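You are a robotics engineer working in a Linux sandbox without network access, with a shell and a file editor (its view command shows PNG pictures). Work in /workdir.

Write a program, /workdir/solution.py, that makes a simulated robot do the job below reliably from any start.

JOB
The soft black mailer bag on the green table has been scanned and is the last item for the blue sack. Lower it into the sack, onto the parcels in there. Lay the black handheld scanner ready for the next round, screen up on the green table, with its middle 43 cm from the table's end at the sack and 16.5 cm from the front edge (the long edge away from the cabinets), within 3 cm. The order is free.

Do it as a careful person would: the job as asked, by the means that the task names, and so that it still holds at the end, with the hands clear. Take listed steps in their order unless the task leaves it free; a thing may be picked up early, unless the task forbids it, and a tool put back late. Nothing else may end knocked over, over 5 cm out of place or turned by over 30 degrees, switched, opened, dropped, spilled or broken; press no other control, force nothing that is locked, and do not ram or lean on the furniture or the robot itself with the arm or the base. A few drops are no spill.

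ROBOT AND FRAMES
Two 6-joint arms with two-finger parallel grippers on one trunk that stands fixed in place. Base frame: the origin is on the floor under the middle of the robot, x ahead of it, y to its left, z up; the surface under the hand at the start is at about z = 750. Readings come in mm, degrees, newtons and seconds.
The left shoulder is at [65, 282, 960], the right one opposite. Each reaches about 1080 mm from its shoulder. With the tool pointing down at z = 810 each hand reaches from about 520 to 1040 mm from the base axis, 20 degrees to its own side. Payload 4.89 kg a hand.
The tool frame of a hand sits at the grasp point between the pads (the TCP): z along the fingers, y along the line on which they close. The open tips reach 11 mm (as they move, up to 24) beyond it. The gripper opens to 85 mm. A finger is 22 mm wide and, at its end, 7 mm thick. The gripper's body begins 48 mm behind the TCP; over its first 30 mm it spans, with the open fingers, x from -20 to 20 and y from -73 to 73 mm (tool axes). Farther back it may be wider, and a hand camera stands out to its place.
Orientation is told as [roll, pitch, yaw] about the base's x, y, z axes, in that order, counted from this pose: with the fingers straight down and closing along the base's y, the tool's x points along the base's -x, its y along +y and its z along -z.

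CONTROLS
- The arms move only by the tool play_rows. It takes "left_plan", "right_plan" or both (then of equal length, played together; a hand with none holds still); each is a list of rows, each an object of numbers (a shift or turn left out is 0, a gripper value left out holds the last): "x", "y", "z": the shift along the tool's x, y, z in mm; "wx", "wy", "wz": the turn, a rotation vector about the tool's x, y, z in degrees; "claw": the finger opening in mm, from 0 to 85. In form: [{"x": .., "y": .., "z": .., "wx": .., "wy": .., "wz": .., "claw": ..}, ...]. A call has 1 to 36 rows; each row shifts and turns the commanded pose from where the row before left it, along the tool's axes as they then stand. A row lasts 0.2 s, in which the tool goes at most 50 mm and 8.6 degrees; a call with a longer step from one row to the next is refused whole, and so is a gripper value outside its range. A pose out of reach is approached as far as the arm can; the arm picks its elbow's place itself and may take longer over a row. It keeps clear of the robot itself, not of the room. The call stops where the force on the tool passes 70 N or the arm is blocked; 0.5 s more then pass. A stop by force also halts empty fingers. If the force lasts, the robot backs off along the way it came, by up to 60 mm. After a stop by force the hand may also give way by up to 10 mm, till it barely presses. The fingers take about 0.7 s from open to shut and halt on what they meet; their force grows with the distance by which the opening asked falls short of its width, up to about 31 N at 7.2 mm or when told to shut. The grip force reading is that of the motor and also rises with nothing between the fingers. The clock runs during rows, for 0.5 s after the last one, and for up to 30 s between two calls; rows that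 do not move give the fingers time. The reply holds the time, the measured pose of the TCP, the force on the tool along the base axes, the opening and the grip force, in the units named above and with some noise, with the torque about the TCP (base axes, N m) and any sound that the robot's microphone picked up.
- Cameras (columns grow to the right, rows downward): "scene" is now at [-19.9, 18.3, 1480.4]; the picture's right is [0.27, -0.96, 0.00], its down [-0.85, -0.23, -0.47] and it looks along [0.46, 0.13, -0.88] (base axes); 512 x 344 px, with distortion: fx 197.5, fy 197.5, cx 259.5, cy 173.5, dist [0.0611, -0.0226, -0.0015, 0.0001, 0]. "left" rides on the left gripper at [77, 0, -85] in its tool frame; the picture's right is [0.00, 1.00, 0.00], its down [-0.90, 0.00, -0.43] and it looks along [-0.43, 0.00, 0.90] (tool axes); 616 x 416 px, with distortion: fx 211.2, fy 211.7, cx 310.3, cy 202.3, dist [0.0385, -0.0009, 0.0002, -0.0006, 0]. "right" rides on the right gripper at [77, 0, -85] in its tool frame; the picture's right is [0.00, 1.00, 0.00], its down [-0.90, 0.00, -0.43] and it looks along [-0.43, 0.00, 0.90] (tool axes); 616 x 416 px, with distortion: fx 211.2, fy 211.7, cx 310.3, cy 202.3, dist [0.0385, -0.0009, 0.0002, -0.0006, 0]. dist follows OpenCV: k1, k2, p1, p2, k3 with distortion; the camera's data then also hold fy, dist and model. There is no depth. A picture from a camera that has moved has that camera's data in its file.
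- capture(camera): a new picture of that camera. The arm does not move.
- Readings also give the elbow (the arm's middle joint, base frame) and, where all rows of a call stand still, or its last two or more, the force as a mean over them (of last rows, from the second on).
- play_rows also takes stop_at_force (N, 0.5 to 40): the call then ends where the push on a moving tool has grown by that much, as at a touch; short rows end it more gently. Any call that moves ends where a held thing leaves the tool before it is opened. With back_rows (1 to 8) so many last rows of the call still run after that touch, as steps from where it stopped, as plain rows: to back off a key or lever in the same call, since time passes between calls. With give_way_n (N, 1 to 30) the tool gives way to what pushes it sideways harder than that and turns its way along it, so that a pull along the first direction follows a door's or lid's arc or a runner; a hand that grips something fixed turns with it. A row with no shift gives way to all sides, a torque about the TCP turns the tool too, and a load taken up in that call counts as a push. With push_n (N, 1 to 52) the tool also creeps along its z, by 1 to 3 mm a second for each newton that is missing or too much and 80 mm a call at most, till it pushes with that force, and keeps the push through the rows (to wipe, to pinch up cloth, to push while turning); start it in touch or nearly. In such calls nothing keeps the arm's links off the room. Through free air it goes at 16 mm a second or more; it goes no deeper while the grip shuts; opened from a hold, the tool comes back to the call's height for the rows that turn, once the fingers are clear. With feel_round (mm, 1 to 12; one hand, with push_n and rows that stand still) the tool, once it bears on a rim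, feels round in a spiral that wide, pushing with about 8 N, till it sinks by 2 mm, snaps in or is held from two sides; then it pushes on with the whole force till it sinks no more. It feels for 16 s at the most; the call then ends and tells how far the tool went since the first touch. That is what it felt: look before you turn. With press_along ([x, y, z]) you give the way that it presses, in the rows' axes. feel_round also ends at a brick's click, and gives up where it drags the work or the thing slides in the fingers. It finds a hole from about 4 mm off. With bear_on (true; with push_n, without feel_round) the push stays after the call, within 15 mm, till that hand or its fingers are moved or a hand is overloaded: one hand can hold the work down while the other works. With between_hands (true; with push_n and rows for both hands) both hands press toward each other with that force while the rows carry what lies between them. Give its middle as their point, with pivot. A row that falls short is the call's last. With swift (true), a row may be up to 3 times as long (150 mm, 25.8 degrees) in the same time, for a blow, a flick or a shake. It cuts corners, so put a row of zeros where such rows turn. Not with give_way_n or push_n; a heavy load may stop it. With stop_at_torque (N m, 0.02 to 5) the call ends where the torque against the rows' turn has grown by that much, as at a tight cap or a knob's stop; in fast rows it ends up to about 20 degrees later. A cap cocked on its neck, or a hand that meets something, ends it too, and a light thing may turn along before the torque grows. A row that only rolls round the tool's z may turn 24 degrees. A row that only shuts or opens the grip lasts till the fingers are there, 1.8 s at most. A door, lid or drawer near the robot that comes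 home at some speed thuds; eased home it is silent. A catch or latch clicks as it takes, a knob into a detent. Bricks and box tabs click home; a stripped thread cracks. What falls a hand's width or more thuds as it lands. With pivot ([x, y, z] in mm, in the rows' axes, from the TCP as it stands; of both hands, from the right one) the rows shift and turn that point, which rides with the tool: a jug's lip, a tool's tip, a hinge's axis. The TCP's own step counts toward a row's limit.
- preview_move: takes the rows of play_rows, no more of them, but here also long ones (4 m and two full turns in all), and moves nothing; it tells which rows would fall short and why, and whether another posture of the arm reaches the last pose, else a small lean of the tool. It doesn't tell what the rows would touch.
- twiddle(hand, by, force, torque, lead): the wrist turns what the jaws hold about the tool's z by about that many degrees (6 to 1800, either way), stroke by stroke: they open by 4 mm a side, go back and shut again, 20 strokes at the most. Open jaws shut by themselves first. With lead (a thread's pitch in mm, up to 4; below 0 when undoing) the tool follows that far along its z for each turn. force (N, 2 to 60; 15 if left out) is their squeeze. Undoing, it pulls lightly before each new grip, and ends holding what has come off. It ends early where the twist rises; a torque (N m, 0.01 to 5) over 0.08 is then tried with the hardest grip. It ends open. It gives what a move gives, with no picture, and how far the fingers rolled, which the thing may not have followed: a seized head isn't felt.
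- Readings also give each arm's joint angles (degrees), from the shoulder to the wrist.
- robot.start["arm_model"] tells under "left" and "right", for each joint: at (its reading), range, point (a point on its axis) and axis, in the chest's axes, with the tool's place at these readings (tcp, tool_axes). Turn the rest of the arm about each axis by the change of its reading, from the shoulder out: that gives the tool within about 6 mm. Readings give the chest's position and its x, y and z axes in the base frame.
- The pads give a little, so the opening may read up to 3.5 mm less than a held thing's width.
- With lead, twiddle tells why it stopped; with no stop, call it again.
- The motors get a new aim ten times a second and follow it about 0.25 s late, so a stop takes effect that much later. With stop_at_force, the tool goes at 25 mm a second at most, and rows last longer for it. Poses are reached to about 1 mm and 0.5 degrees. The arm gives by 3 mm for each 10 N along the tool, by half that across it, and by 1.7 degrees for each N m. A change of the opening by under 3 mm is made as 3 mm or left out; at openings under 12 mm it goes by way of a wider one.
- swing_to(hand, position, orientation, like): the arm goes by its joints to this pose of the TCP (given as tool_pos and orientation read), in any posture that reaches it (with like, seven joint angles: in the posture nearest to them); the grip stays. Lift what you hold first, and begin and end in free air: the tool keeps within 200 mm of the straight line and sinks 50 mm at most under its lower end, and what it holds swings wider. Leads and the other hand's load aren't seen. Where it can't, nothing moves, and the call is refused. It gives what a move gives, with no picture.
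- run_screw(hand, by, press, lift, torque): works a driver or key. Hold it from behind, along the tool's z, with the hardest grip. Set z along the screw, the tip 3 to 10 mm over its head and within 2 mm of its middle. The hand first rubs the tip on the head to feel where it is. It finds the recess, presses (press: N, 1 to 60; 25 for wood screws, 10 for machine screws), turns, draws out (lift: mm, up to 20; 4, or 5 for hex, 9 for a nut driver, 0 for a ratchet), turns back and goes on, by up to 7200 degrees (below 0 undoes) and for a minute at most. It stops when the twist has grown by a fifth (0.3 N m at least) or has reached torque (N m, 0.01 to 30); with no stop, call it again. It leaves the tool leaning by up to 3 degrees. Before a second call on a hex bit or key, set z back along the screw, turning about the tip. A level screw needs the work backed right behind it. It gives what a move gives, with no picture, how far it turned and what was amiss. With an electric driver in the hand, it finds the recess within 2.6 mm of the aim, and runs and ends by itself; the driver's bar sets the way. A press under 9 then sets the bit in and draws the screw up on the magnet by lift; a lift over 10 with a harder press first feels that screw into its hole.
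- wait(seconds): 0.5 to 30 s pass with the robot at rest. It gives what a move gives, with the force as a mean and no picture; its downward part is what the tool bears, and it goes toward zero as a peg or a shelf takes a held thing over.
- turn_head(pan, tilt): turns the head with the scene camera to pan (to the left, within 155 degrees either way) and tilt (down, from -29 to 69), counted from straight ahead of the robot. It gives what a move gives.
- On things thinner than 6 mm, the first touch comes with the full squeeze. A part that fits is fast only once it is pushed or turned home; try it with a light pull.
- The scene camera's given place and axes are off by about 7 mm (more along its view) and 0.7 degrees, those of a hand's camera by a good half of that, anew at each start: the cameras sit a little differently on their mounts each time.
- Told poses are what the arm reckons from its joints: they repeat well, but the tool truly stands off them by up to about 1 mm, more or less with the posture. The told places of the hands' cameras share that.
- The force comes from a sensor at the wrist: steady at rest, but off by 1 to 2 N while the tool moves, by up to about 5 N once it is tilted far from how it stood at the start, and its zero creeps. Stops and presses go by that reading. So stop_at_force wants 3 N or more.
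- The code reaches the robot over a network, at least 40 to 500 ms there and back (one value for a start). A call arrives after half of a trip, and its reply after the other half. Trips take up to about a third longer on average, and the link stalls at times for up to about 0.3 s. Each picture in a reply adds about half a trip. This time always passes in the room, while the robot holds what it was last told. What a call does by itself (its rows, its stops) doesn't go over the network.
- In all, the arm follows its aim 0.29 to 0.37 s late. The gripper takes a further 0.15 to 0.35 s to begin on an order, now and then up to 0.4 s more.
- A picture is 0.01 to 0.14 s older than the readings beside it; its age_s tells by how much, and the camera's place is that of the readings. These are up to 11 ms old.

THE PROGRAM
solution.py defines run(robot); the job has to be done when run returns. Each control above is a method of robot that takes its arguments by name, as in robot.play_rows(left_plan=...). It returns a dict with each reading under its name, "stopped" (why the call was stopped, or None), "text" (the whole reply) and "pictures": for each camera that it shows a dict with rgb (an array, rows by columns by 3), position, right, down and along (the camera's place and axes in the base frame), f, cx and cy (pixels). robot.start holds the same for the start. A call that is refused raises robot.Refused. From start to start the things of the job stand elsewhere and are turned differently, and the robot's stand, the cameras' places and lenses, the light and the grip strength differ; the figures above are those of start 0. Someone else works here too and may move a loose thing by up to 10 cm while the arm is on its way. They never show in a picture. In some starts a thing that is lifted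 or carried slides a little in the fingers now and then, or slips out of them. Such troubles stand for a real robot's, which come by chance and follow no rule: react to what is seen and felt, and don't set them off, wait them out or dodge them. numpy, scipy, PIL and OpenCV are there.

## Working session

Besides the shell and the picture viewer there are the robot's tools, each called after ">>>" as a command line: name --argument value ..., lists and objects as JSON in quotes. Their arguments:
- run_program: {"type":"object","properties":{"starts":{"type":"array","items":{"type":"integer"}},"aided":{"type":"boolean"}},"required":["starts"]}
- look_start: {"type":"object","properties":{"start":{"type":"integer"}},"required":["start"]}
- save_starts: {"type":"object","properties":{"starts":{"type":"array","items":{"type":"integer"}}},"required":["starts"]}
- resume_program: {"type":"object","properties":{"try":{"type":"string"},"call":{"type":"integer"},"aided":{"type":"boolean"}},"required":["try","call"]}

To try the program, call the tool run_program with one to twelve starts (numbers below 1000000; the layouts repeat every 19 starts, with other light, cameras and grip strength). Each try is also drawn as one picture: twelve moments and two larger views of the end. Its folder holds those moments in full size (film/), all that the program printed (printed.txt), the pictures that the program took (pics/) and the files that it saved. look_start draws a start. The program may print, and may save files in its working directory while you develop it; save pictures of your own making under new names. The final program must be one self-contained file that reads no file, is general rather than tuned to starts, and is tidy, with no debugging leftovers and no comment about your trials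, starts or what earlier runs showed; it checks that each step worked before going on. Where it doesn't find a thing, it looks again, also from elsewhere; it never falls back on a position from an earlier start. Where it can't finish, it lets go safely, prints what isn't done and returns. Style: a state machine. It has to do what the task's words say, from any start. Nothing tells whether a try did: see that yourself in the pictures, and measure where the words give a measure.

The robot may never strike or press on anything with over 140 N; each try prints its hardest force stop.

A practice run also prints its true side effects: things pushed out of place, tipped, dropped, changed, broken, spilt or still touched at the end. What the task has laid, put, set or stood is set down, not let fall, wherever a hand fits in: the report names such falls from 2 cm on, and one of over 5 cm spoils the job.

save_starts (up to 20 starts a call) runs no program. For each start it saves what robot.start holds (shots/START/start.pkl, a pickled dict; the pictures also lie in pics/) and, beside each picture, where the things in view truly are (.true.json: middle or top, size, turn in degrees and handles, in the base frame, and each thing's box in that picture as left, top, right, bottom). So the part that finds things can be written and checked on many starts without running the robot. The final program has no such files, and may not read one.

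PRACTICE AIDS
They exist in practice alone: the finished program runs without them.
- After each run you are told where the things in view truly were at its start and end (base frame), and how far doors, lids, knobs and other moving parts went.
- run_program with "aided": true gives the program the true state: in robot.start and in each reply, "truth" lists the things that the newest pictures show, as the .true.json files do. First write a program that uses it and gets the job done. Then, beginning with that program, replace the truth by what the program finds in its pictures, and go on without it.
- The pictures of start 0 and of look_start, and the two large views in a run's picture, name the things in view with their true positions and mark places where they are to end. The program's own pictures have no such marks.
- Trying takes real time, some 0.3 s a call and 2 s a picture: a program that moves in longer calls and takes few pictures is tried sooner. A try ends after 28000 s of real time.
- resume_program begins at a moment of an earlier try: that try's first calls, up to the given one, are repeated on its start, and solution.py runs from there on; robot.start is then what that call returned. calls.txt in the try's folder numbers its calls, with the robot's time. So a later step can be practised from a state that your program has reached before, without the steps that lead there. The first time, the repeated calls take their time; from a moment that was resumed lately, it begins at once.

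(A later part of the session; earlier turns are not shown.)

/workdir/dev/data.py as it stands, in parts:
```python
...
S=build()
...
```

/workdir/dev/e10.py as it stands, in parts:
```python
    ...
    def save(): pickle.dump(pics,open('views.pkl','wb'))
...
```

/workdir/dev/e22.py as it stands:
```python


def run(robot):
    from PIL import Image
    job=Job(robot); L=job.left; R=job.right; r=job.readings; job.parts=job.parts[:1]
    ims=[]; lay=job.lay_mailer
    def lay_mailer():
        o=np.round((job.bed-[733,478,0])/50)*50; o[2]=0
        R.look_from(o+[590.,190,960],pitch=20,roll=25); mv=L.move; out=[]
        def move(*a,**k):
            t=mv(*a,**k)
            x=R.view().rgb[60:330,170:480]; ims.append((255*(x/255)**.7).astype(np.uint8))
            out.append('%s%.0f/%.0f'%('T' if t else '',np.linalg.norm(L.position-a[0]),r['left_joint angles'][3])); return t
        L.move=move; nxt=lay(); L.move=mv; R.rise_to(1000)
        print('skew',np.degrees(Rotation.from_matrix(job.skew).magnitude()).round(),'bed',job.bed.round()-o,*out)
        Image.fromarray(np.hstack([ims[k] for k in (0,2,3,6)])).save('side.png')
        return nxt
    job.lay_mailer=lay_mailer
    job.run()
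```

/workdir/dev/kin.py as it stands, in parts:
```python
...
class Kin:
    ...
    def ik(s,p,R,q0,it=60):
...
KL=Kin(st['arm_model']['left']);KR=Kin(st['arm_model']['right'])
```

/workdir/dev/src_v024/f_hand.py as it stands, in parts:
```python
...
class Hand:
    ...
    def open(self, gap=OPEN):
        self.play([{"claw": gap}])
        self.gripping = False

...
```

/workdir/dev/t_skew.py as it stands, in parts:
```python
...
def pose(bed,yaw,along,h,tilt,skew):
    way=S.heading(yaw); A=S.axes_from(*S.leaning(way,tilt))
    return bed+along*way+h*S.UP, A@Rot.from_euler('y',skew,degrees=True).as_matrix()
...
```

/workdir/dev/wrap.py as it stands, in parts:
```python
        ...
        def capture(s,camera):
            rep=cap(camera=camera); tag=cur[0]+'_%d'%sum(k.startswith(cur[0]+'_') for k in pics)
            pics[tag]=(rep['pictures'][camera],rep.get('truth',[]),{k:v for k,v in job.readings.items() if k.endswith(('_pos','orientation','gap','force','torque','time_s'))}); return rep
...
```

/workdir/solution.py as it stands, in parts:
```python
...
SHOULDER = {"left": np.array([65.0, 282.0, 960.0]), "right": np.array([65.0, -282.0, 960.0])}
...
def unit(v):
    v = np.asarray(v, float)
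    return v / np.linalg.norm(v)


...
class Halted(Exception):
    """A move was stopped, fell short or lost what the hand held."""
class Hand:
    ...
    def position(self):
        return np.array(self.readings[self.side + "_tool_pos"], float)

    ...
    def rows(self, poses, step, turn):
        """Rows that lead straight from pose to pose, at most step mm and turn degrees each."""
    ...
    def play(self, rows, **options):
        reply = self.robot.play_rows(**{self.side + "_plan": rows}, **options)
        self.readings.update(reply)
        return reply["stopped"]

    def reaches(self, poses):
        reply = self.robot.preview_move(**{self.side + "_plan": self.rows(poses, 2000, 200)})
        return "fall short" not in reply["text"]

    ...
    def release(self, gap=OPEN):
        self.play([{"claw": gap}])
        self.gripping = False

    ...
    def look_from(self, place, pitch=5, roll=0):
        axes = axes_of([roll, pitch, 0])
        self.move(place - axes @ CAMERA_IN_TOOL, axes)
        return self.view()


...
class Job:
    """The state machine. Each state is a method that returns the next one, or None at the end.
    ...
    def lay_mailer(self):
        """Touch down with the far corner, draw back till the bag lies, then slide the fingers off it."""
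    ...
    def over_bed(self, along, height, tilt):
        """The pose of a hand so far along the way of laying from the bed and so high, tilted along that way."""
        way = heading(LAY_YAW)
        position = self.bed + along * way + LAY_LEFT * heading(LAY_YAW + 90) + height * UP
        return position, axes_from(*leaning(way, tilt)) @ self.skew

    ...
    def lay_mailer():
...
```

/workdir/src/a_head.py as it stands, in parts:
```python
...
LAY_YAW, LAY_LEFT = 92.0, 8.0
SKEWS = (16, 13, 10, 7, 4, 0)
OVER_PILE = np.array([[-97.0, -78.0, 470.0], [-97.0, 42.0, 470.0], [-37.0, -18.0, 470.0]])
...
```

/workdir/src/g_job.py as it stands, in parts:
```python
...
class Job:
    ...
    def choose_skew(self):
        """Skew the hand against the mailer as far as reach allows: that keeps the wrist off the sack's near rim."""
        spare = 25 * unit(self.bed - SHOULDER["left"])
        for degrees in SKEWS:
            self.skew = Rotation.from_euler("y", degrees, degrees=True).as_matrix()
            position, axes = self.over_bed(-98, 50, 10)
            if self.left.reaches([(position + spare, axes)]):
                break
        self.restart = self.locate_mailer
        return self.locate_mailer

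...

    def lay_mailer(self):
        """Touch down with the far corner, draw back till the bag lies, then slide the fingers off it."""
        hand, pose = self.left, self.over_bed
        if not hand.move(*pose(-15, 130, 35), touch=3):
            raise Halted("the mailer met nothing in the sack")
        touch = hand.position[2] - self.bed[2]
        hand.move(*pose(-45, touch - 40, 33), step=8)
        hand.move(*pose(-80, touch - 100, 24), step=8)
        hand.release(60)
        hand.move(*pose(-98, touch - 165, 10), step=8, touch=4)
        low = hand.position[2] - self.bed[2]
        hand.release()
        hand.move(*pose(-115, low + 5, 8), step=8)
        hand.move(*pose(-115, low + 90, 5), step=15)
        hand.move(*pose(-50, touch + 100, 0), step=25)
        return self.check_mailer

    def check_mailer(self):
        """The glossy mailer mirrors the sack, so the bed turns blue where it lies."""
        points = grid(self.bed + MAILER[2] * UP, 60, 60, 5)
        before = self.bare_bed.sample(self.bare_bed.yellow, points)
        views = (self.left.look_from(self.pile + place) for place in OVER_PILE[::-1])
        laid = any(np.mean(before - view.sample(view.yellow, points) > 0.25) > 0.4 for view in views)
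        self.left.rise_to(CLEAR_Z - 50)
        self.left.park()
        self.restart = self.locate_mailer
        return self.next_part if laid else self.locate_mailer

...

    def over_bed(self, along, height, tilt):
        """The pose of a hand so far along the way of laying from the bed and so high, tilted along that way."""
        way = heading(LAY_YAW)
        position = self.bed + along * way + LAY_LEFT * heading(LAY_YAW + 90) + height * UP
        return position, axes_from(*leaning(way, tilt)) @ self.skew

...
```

>>> run_program --starts '[999992,14,12,8]' --aided true

```text
start 999992: the program ran to its end; ended at 92 s after 63 calls; force stops 0; side effects: none; picture: runs/038_start999992/film.png
truly, at the start (base frame, mm): black mailer bag middle [469.0, -71.0, 874.0]; blue sack middle [765.0, 426.0, 321.0]; handheld scanner middle [816.0, 38.0, 760.0], turned -37.0 degrees; green table top [627.0, -549.0, 750.0], turned -94.0 degrees; tall parcel middle [841.0, -472.0, 843.0], turned -45.0 degrees; held parcel middle [470.0, -80.0, 804.0], turned -90.0 degrees; long parcel middle [661.0, -583.0, 787.0], turned -52.0 degrees; orange-taped parcel middle [951.0, -261.0, 765.0], turned -87.0 degrees; front scan key middle [781.0, -10.0, 770.0], slid to -0.0 (shut 0.0, open 1.0); patterned parcel middle [926.0, -564.0, 856.0], turned -72.0 degrees
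truly, at the end (base frame, mm): black mailer bag middle [672.0, 419.0, 257.0]; blue sack middle [764.0, 426.0, 321.0]; handheld scanner middle [816.0, 38.0, 760.0], turned -37.0 degrees; held parcel middle [470.0, -80.0, 804.0], turned -90.0 degrees
truly, parts that move: front scan key slides from 0 (shut) to 1 (open) mm: -0 at the start, -0 to -0 on the way, -0 at the end; left scan key slides from 0 (shut) to 1 (open) mm: -0 at the start, -0 to -0 on the way, -0 at the end; left cabinet left door turns from 0 (shut) to 100 (open) degrees: 4.6 at the start, 4.6 to 4.6 on the way, 4.6 at the end
skew 16.0 bed [743. 478. 236.] T74/69 1/64 1/57 T12/53 1/54 1/67 0/84
Done.

start 14: the program ran to its end; ended at 113 s after 74 calls; force stops 0; side effects: none; picture: runs/038_start14/film.png
truly, at the start (base frame, mm): black mailer bag middle [569.0, 29.0, 874.0]; blue sack middle [865.0, 526.0, 321.0]; handheld scanner middle [833.0, -132.0, 760.0], turned -37.0 degrees; green table top [727.0, -449.0, 750.0], turned -94.0 degrees; held parcel middle [570.0, 20.0, 804.0], turned -90.0 degrees; front scan key middle [798.0, -180.0, 770.0], slid to -0.0 (shut 0.0, open 1.0); left scan key middle [810.0, -100.0, 760.0], slid to -0.0 (shut 0.0, open 1.0)
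truly, at the end (base frame, mm): black mailer bag middle [752.0, 537.0, 250.0]; blue sack middle [864.0, 526.0, 320.0]; handheld scanner middle [833.0, -132.0, 760.0], turned -37.0 degrees; green table top [727.0, -449.0, 750.0], turned -94.0 degrees; long parcel middle [761.0, -483.0, 787.0], turned -52.0 degrees; big parcel middle [758.0, -688.0, 988.0], turned -66.0 degrees; front scan key middle [798.0, -180.0, 770.0], slid to -0.0 (shut 0.0, open 1.0)
truly, parts that move: front scan key slides from 0 (shut) to 1 (open) mm: -0 at the start, -0 to -0 on the way, -0 at the end; left scan key slides from 0 (shut) to 1 (open) mm: -0 at the start, -0 to -0 on the way, -0 at the end; left cabinet left door turns from 0 (shut) to 100 (open) degrees: 4.6 at the start, 4.6 to 4.6 on the way, 4.6 at the end
lay_mailer: the right hand fell short
Done.

start 12: the program ran to its end; ended at 108 s after 68 calls; force stops 0; side effects: none; picture: runs/038_start12/film.png
truly, at the start (base frame, mm): black mailer bag middle [569.0, -71.0, 874.0]; blue sack middle [865.0, 426.0, 321.0]; handheld scanner middle [1028.0, -10.0, 760.0], turned -37.0 degrees; green table top [727.0, -549.0, 750.0], turned -94.0 degrees; held parcel middle [570.0, -80.0, 804.0], turned -90.0 degrees
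truly, at the end (base frame, mm): black mailer bag middle [759.0, 417.0, 253.0]; blue sack middle [865.0, 427.0, 320.0]; handheld scanner middle [1028.0, -10.0, 760.0], turned -37.0 degrees; held parcel middle [570.0, -80.0, 804.0], turned -90.0 degrees
truly, parts that move: left cabinet left door turns from 0 (shut) to 100 (open) degrees: 4.6 at the start, 4.6 to 4.6 on the way, 4.6 at the end; left scan key slides from 0 (shut) to 1 (open) mm: -0 at the start, -0 to -0 on the way, -0 at the end; front scan key slides from 0 (shut) to 1 (open) mm: -0 at the start, -0 to -0 on the way, -0 at the end
skew 0.0 bed [738. 468. 227.] T77/60 0/53 2/46 T19/41 0/43 1/59 1/77
Done.

start 8: the program ran to its end; ended at 98 s after 63 calls; force stops 0; side effects: none; picture: runs/038_start8/film.png
truly, at the start (base frame, mm): black mailer bag middle [519.0, 29.0, 874.0]; blue sack middle [815.0, 526.0, 321.0]; handheld scanner middle [752.0, -56.0, 760.0], turned -37.0 degrees; green table top [677.0, -449.0, 750.0], turned -94.0 degrees; front scan key middle [717.0, -104.0, 770.0], slid to -0.0 (shut 0.0, open 1.0); held parcel middle [520.0, 20.0, 804.0], turned -90.0 degrees; left scan key middle [729.0, -24.0, 760.0], slid to -0.0 (shut 0.0, open 1.0); tall parcel middle [891.0, -372.0, 843.0], turned -45.0 degrees; long parcel middle [711.0, -483.0, 787.0], turned -52.0 degrees
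truly, at the end (base frame, mm): black mailer bag middle [706.0, 522.0, 252.0]; blue sack middle [814.0, 526.0, 321.0]; handheld scanner middle [752.0, -56.0, 760.0], turned -37.0 degrees; held parcel middle [520.0, 20.0, 804.0], turned -90.0 degrees
truly, parts that move: front scan key slides from 0 (shut) to 1 (open) mm: -0 at the start, -0 to -0 on the way, -0 at the end; left scan key slides from 0 (shut) to 1 (open) mm: -0 at the start, -0 to -0 on the way, -0 at the end; left cabinet left door turns from 0 (shut) to 100 (open) degrees: 4.6 at the start, 4.6 to 4.6 on the way, 4.6 at the end
skew 16.0 bed [732. 481. 242.] T62/62 1/57 1/51 T14/44 3/46 1/60 1/75
Done.
```

```bash
cd /workdir && python3 - <<'E'
from PIL import Image
import numpy as np
Image.fromarray(np.vstack([np.array(Image.open(f'runs/038_start{s}/side.png')) for s in (999992,8,12)])).save('dev/tmp.png')
E
grep -n preview runs/038_start12/calls.txt | head -12 | tr '\n' ';'; grep -c preview runs/038_start14/calls.txt; grep -n preview runs/038_start14/calls.txt | head -8 | tr '\n' ';'
```

```text
1:1 0.1 s preview_move;3:3 2.1 s preview_move;20:20 25.2 s preview_move;21:21 25.5 s preview_move;22:22 25.7 s preview_move;23:23 25.9 s preview_move;24:24 26.2 s preview_move;25:25 26.4 s preview_move;67:67 105.5 s preview_move;7
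1:1 0.1 s preview_move;3:3 1.4 s preview_move;20:20 22.4 s preview_move;21:21 22.5 s preview_move;63:63 94.7 s preview_move;68:68 100.3 s preview_move;73:73 110.4 s preview_move;
```

View /workdir/dev/tmp.png

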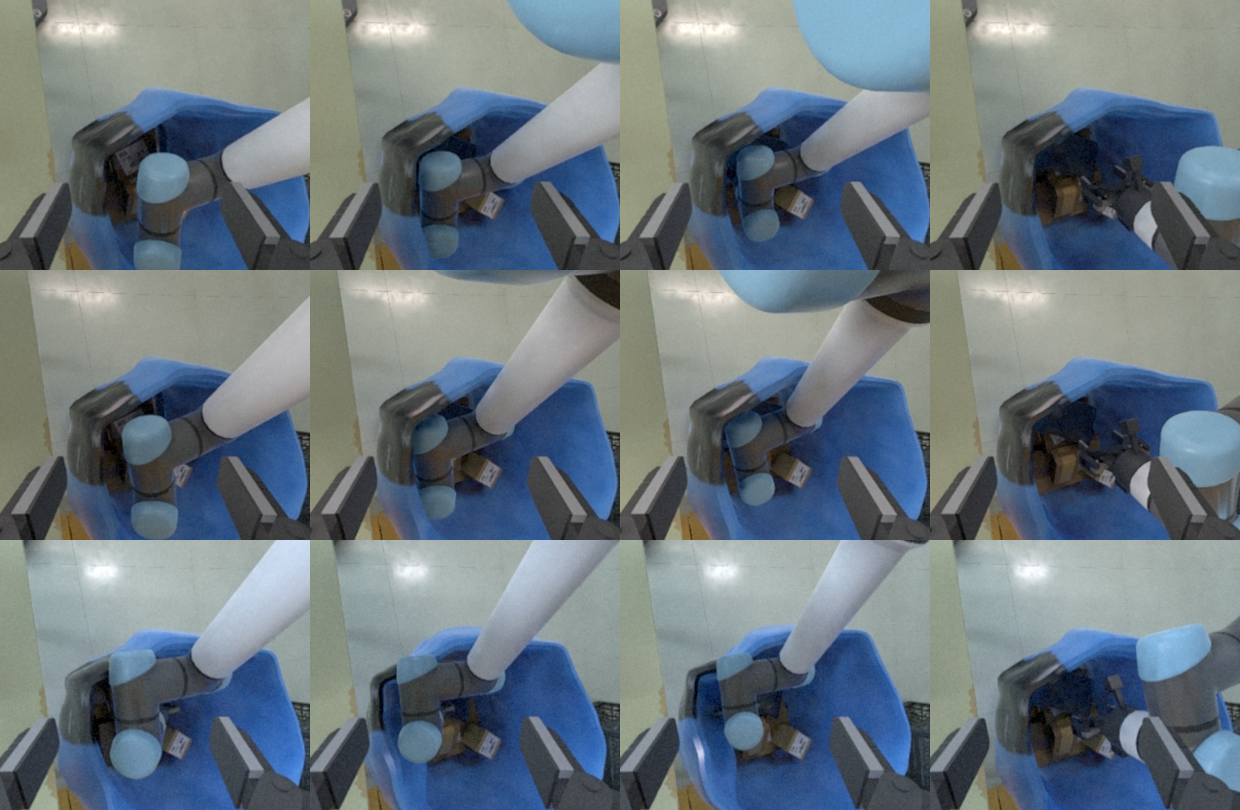

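```bash
cd /workdir && cat > dev/e23.py <<'E'


def run(robot):
    job=Job(robot); L=job.left; job.bed=np.array([788.,418,227])
    u=unit(job.bed-SHOULDER['left'])
    for d in (0,4,7,10,13):
        job.skew=Rotation.from_euler('y',d,degrees=True).as_matrix(); p,A=job.over_bed(-98,50,10)
        print(d,[s for s in (-5,0,5,10,15,20,25,30,40) if L.reaches([(p+s*u,A)])])
    print(robot.preview_move(left_plan=L.rows([(p+10*u,A)],2000,200))['text'])
E
cat src/*.py dev/e23.py > solution.py; cat > dev/t_skew3.py <<'E'
import sys; sys.path.insert(0,'dev')
from t_skew import *
bed=np.array([780.,418,227]); u=S.unit(bed-[65,282,960])
for d in (0,4,7,10,13):
    p,A=pose(bed,92,-98,50,10,d)
    print(d,[round(KL.ik(p+s*u,A,[1.3,82,0,60,160,125,4.])[0][3]) for s in (-5,0,5,10,15,20,25,30,40)])
E
python3 dev/t_skew3.py
```

```text
0 [42, 40, 38, 36, 34, 31, 29, 26, 21]
4 [38, 36, 33, 31, 28, 25, 23, 20, 14]
7 [34, 31, 29, 26, 23, 20, 17, 14, 4]
10 [29, 26, 23, 20, 17, 13, 8, 3, 2]
13 [23, 19, 16, 12, 6, 4, 2, 2, 2]
```

>>> resume_program --try "038_start12" --call 19 --aided true

```text
start 12: the program ran to its end; ended at 35 s after 46 calls; force stops 0; side effects: none; picture: runs/039_start12/film.png
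truly, at the start (base frame, mm): black mailer bag middle [569.0, -71.0, 874.0]; blue sack middle [865.0, 426.0, 321.0]; handheld scanner middle [1028.0, -10.0, 760.0], turned -37.0 degrees; green table top [727.0, -549.0, 750.0], turned -94.0 degrees; held parcel middle [570.0, -80.0, 804.0], turned -90.0 degrees
truly, at the end (base frame, mm): black mailer bag middle [569.0, -71.0, 874.0]; blue sack middle [865.0, 426.0, 321.0]; handheld scanner middle [1028.0, -10.0, 760.0], turned -37.0 degrees; green table top [727.0, -549.0, 750.0], turned -94.0 degrees; held parcel middle [570.0, -80.0, 804.0], turned -90.0 degrees
truly, parts that move: left cabinet left door turns from 0 (shut) to 100 (open) degrees: 4.6 at the start, 4.6 to 4.6 on the way, 4.6 at the end
0 [-5, 0, 5, 10, 15, 20, 25]
4 [-5, 0, 5, 10, 15, 20]
7 [-5, 0, 5, 10, 15]
10 [-5, 0, 5]
13 [-5, 0]
left hand would fall short: row 1 (row 1: joint 2 at its end (1 is at the shoulder); short by 18.0 mm and 0.0 degrees; no clear posture reaches the last pose from here; it does with the tool turned by [1.0, -30.0, -5.0] degrees about the base axes)
```

```bash
cd /workdir && python3 - <<'E'
def sub(f,a,b):
    s=open(f).read(); assert s.count(a)==1,(f,a,s.count(a))
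    open(f,'w').write(s.replace(a,b))
sub('src/a_head.py','SKEWS = (16, 13, 10, 7, 4, 0)','SKEWS = (16, 13, 10, 7)')
f='src/g_job.py'
sub(f,'''        hand.move(*pose(-115, low + 90, 5), step=15)
        hand.move(*pose(-50, touch + 100, 0), step=25)
''','''        hand.move(*pose(-110, low + 90, 3, left=-25), step=10)
        hand.move(*pose(-50, touch + 100, 0, left=-40), step=20)
''')
sub(f,'''draw back till the bag lies, then slide the fingers off it."""''','''draw back till the bag lies, slide off it, rise clear of the wall."""''')
sub(f,'def over_bed(self, along, height, tilt):','def over_bed(self, along, height, tilt, left=LAY_LEFT):')
sub(f,'along * way + LAY_LEFT * heading','along * way + left * heading')
sub('dev/e22.py','R.look_from(o+[590.,190,960],pitch=20,roll=25)','R.look_from(np.array([580.,min(190+o[1],170),970]),pitch=20,roll=27)')
sub('dev/e22.py','(0,2,3,6)','(2,3,5,6)')
E
cat src/*.py dev/e22.py > solution.py; awk 'length>117' solution.py | head -5
```

```text
            out.append('%s%.0f/%.0f'%('T' if t else '',np.linalg.norm(L.position-a[0]),r['left_joint angles'][3])); return t
```

>>> run_program --starts '[14,12,10]' --aided true

```text
start 14: the program ran to its end; ended at 100 s after 65 calls; force stops 0; side effects: none; picture: runs/040_start14/film.png
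truly, at the start (base frame, mm): black mailer bag middle [569.0, 29.0, 874.0]; blue sack middle [865.0, 526.0, 321.0]; handheld scanner middle [833.0, -132.0, 760.0], turned -37.0 degrees; green table top [727.0, -449.0, 750.0], turned -94.0 degrees; held parcel middle [570.0, 20.0, 804.0], turned -90.0 degrees; front scan key middle [798.0, -180.0, 770.0], slid to -0.0 (shut 0.0, open 1.0); left scan key middle [810.0, -100.0, 760.0], slid to -0.0 (shut 0.0, open 1.0)
truly, at the end (base frame, mm): black mailer bag middle [759.0, 524.0, 253.0]; blue sack middle [864.0, 526.0, 320.0]; handheld scanner middle [833.0, -132.0, 760.0], turned -37.0 degrees; held parcel middle [570.0, 20.0, 804.0], turned -90.0 degrees
truly, parts that move: front scan key slides from 0 (shut) to 1 (open) mm: -0 at the start, -0 to -0 on the way, -0 at the end; left scan key slides from 0 (shut) to 1 (open) mm: -0 at the start, -0 to -0 on the way, -0 at the end; left cabinet left door turns from 0 (shut) to 100 (open) degrees: 4.6 at the start, 4.6 to 4.6 on the way, 4.6 at the end
skew 10.0 bed [736. 480. 245.] T63/55 1/49 1/42 T13/35 1/36 1/42 0/56
Done.

start 12: the program ran to its end; ended at 177 s after 132 calls; force stops 0; side effects: none; picture: runs/040_start12/film.png
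truly, at the start (base frame, mm): black mailer bag middle [569.0, -71.0, 874.0]; blue sack middle [865.0, 426.0, 321.0]; handheld scanner middle [1028.0, -10.0, 760.0], turned -37.0 degrees; green table top [727.0, -549.0, 750.0], turned -94.0 degrees; held parcel middle [570.0, -80.0, 804.0], turned -90.0 degrees
truly, at the end (base frame, mm): blue sack middle [864.0, 426.0, 320.0]; handheld scanner middle [1028.0, -10.0, 760.0], turned -37.0 degrees; green table top [727.0, -549.0, 750.0], turned -94.0 degrees; held parcel middle [570.0, -80.0, 804.0], turned -90.0 degrees; long parcel middle [761.0, -583.0, 787.0], turned -52.0 degrees
truly, parts that move: left cabinet left door turns from 0 (shut) to 100 (open) degrees: 4.6 at the start, 4.6 to 4.6 on the way, 4.6 at the end; left scan key slides from 0 (shut) to 1 (open) mm: -0 at the start, -0 to -0 on the way, -0 at the end; front scan key slides from 0 (shut) to 1 (open) mm: -0 at the start, -0 to -0 on the way, -0 at the end
skew 7.0 bed [748. 473. 232.] T71/51 1/44 2/35 T21/29 1/32 1/40 1/56
Not done: the mailer is not on the parcels in the sack

start 10: the program ran to its end; ended at 112 s after 65 calls; force stops 0; side effects: none; picture: runs/040_start10/film.png
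truly, at the start (base frame, mm): black mailer bag middle [569.0, -71.0, 874.0]; blue sack middle [865.0, 426.0, 321.0]; handheld scanner middle [884.0, -196.0, 760.0], turned -37.0 degrees; green table top [727.0, -549.0, 750.0], turned -94.0 degrees; held parcel middle [570.0, -80.0, 804.0], turned -90.0 degrees; front scan key middle [849.0, -244.0, 770.0], slid to -0.0 (shut 0.0, open 1.0); left scan key middle [861.0, -164.0, 760.0], slid to -0.0 (shut 0.0, open 1.0)
truly, at the end (base frame, mm): black mailer bag middle [756.0, 433.0, 252.0]; blue sack middle [864.0, 426.0, 320.0]; handheld scanner middle [884.0, -196.0, 760.0], turned -37.0 degrees; held parcel middle [570.0, -80.0, 804.0], turned -90.0 degrees
truly, parts that move: front scan key slides from 0 (shut) to 1 (open) mm: -0 at the start, -0 to -0 on the way, -0 at the end; left scan key slides from 0 (shut) to 1 (open) mm: -0 at the start, -0 to -0 on the way, -0 at the end; left cabinet left door turns from 0 (shut) to 100 (open) degrees: 4.6 at the start, 4.6 to 4.6 on the way, 4.6 at the end
skew 10.0 bed [733. 482. 240.] T65/53 1/46 1/37 T15/31 0/33 1/40 1/57
Done.
```

```bash
cd /workdir && ls runs/040_start12/pics | grep left.png | tr '\n' ' '; python3 - <<'E'
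from PIL import Image
import numpy as np,glob
fs=sorted(glob.glob('runs/040_start12/pics/*_left.png'))
sel=[fs[5]]+fs[8:11]
row=np.hstack([(255*(np.array(Image.open(f).convert('RGB'))[0:270,150:460]/255)**.6).astype(np.uint8) for f in sel])
Image.fromarray(np.vstack([row]+[np.array(Image.open(f'runs/040_start{s}/side.png')) for s in (12,14)])).save('dev/tmp.png'); print(sel)
E
```

```text
000_left.png 010_left.png 013_left.png 015_left.png 017_left.png 020_left.png 031_left.png 033_left.png 078_left.png 080_left.png 082_left.png 091_left.png 095_left.png 100_left.png 104_left.png 109_left.png 113_left.png 118_left.png 122_left.png 127_left.png 131_left.png 136_left.png 140_left.png 144_left.png 149_left.png ['runs/040_start12/pics/020_left.png', 'runs/040_start12/pics/078_left.png', 'runs/040_start12/pics/080_left.png', 'runs/040_start12/pics/082_left.png']
```

View /workdir/dev/tmp.png

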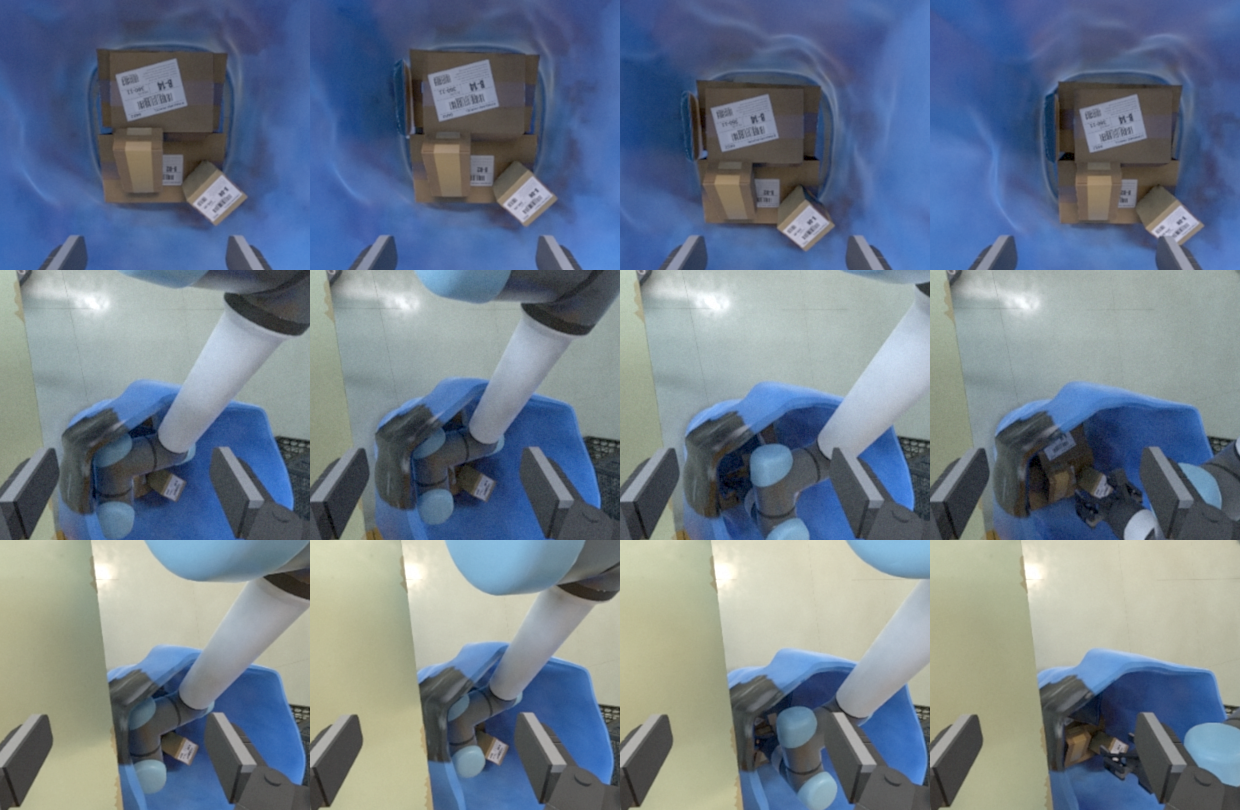

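```bash
cd /workdir && sed -n 38,62p runs/040_start12/calls.txt | tr '\n' ';' | sed 's/play_rows/P/g; s/capture/C/g'; cat > dev/e24.py <<'E'


def run(robot):
    job=Job(robot); L=job.left; r=job.readings
    o=np.array(O); job.bed=o+np.array(BED); job.skew=Rotation.from_euler('y',SK,degrees=True).as_matrix(); L.gripping=True
    def say(tag):
        for t in robot.capture(camera='left')['truth']:
            if 'mailer' in t['name']:
                cs=np.array(t['corners'])-o
                print(tag,np.round(L.position-o).astype(int),'gap',L.gap,'F',r['left_contact_force'],'m',(np.array(t['centre'])-o).astype(int),cs[cs[:,1].argmin()].astype(int),cs[cs[:,1].argmax()].astype(int))
    mv=L.move
    def move(*a,**k):
        t=mv(*a,**k); say(('T' if t else '-')+'%.0f'%np.linalg.norm(L.position-a[0])); return t
    L.move=move; op=L.release
    def rel(*a): op(*a); say('open')
    L.release=rel
    job.lay_mailer()
E
(cat src/*.py; echo "O,BED,SK=(50,-50,0),(748,473,232),7"; cat dev/e24.py) > solution.py
```

```text
38 59.1 s P;39 61.7 s P;40 64.8 s P;41 67.8 s P;42 71.6 s P;43 75.3 s P;44 75.5 s C;45 78.4 s P;46 78.7 s C;47 81.1 s P;48 81.3 s C;49 84.1 s P;50 84.3 s C;51 86.7 s P;52 89.7 s P;53 89.9 s C;54 91.7 s P;55 93.2 s P;56 93.4 s C;57 97.4 s P;58 97.6 s C;59 100.6 s P;60 100.8 s C;61 102.5 s P;62 104.1 s P;
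```

>>> resume_program --try "040_start12" --call 44 --aided true

```text
start 12: the program ran to its end; ended at 101 s after 18 calls; force stops 0; side effects: none; picture: runs/041_start12/film.png
truly, at the start (base frame, mm): black mailer bag middle [569.0, -71.0, 874.0]; blue sack middle [865.0, 426.0, 321.0]; handheld scanner middle [1028.0, -10.0, 760.0], turned -37.0 degrees; green table top [727.0, -549.0, 750.0], turned -94.0 degrees; held parcel middle [570.0, -80.0, 804.0], turned -90.0 degrees
truly, at the end (base frame, mm): black mailer bag middle [795.0, 249.0, 101.0]; blue sack middle [864.0, 426.0, 320.0]; handheld scanner middle [1028.0, -10.0, 760.0], turned -37.0 degrees; held parcel middle [570.0, -80.0, 804.0], turned -90.0 degrees; small oblong parcel middle [930.0, 374.0, 254.0], turned 0.0 degrees; wide bagged parcel middle [798.0, 425.0, 209.0], turned -90.0 degrees; left cabinet left door middle [1134.0, 331.0, 383.0], turned to 4.6 degrees (shut 0.0, open 100.0); small upright parcel middle [982.0, 532.0, 253.0], turned -42.0 degrees
truly, parts that move: left cabinet left door turns from 0 (shut) to 100 (open) degrees: 4.6 at the start, 4.6 to 4.6 on the way, 4.6 at the end; front scan key slides from 0 (shut) to 1 (open) mm: -0 at the start, -0 to -0 on the way, -0 at the end
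T73 [741 458 435] gap 24.0 F [-1.9, -2.0, -4.0] m [736 505 351] [714 442 447] [748 560 268]
-1 [741 427 395] gap 24.0 F [-3.0, -2.3, -3.2] m [731 488 321] [739 409 404] [719 576 244]
-1 [743 393 336] gap 24.0 F [-2.1, -0.5, -0.6] m [732 466 283] [741 377 348] [715 577 249]
open [743 393 335] gap 60.0 F [-1.5, -1.2, -4.4] m [728 470 286] [736 361 343] [712 581 246]
T20 [742 378 290] gap 60.8 F [-3.1, -1.9, -0.8] m [721 464 258] [735 349 285] [702 582 250]
open [743 380 289] gap 85.2 F [-1.1, -0.7, -3.2] m [720 460 257] [742 339 273] [695 578 248]
-1 [743 358 295] gap 85.2 F [-0.9, 0.0, -3.3] m [713 435 256] [742 316 281] [680 550 243]
-1 [777 365 380] gap 85.2 F [-0.7, -0.1, -3.3] m [725 406 293] [646 310 291] [803 498 295]
-1 [790 425 534] gap 85.2 F [-0.6, -0.4, -1.9] m [745 299 101] [817 260  24] [671 333 176]
```

```bash
cd /workdir && python3 - <<'E'
from PIL import Image
import numpy as np,glob
fs=sorted(glob.glob('runs/041_start12/pics/*_left.png')); print(len(fs))
sel=fs[-7:-1]
t=[np.array(Image.fromarray((255*(np.array(Image.open(f).convert('RGB'))[110:380,130:490]/255)**.45).astype(np.uint8)).resize((420,315),Image.LANCZOS)) for f in sel]
Image.fromarray(np.vstack([np.hstack(t[:3]),np.hstack(t[3:])])).save('dev/tmp.png')
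E
```

```text
9
```

View /workdir/dev/tmp.png

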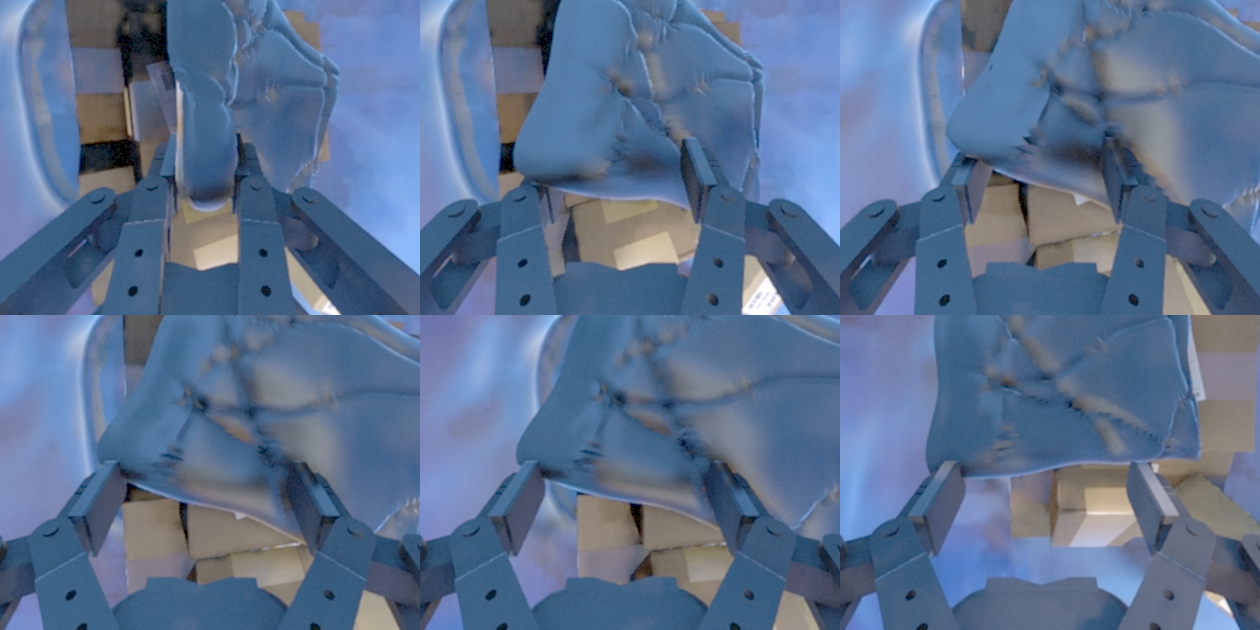

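```bash
cd /workdir && python3 - <<'E'
s=open('src/g_job.py').read()
i=s.index('    def lay_mailer'); j=s.index('    def check_mailer')
s=s[:i]+'''    def lay_mailer(self):
        """Touch down with the far corner and draw back till the bag nearly lies.

        The open fingers then leave it backwards, without pressing on it, and rise clear of the sack's wall.
        """
        hand, pose = self.left, self.over_bed
        if not hand.move(*pose(-15, 130, 35), touch=3):
            raise Halted("the mailer met nothing in the sack")
        touch = hand.position[2] - self.bed[2]
        hand.move(*pose(-45, touch - 40, 33), step=8)
        hand.move(*pose(-80, touch - 100, 24), step=8)
        hand.move(*pose(-88, touch - 122, 22), step=8)
        hand.release()
        hand.move(*pose(-118, touch - 128, 9), step=5)
        hand.move(*pose(-112, touch - 55, 3, left=-25), step=10)
        hand.move(*pose(-50, touch + 100, 0, left=-40), step=20)
        return self.check_mailer

'''+s[j:]
s=s.replace('self.over_bed(-98, 50, 10)','self.over_bed(-100, 70, 15)')
open('src/g_job.py','w').write(s)
E
(cat src/*.py; echo "O,BED,SK=(50,-50,0),(748,473,232),7"; cat dev/e24.py) > solution.py
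```

```text
(no output)
```

>>> resume_program --try "040_start12" --call 44 --aided true

```text
start 12: the program ran to its end; ended at 98 s after 16 calls; force stops 0; side effects: none; picture: runs/042_start12/film.png
truly, at the start (base frame, mm): black mailer bag middle [569.0, -71.0, 874.0]; blue sack middle [865.0, 426.0, 321.0]; handheld scanner middle [1028.0, -10.0, 760.0], turned -37.0 degrees; green table top [727.0, -549.0, 750.0], turned -94.0 degrees; held parcel middle [570.0, -80.0, 804.0], turned -90.0 degrees
truly, at the end (base frame, mm): black mailer bag middle [760.0, 412.0, 253.0]; blue sack middle [864.0, 426.0, 320.0]; handheld scanner middle [1028.0, -10.0, 760.0], turned -37.0 degrees; held parcel middle [570.0, -80.0, 804.0], turned -90.0 degrees; small oblong parcel middle [933.0, 373.0, 252.0], turned 0.0 degrees; wide bagged parcel middle [798.0, 425.0, 209.0], turned -90.0 degrees; left cabinet left door middle [1134.0, 331.0, 383.0], turned to 4.6 degrees (shut 0.0, open 100.0); small upright parcel middle [982.0, 532.0, 253.0], turned -42.0 degrees
truly, parts that move: left cabinet left door turns from 0 (shut) to 100 (open) degrees: 4.6 at the start, 4.6 to 4.6 on the way, 4.6 at the end
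T72 [741 457 434] gap 24.0 F [-2.1, -2.5, -4.0] m [736 505 350] [714 441 447] [748 560 268]
-1 [742 428 395] gap 24.0 F [-2.9, -2.3, -2.9] m [731 488 321] [739 410 404] [719 576 244]
-1 [743 394 335] gap 24.0 F [-1.7, -0.2, -0.8] m [731 466 282] [741 377 346] [715 578 249]
-2 [742 384 313] gap 24.0 F [-5.1, -0.5, 2.4] m [723 459 268] [741 368 325] [696 572 247]
open [741 384 312] gap 85.2 F [-1.5, -0.7, -3.5] m [710 462 253] [762 351 270] [657 569 237]
-2 [745 354 305] gap 85.2 F [-1.0, -0.5, -1.8] m [710 462 253] [762 351 270] [657 569 237]
-1 [778 362 379] gap 85.2 F [-0.6, -0.8, -1.7] m [710 462 253] [762 351 270] [657 569 237]
-1 [789 425 534] gap 85.2 F [-0.1, -1.1, -1.0] m [710 462 253] [762 351 270] [657 569 237]
```

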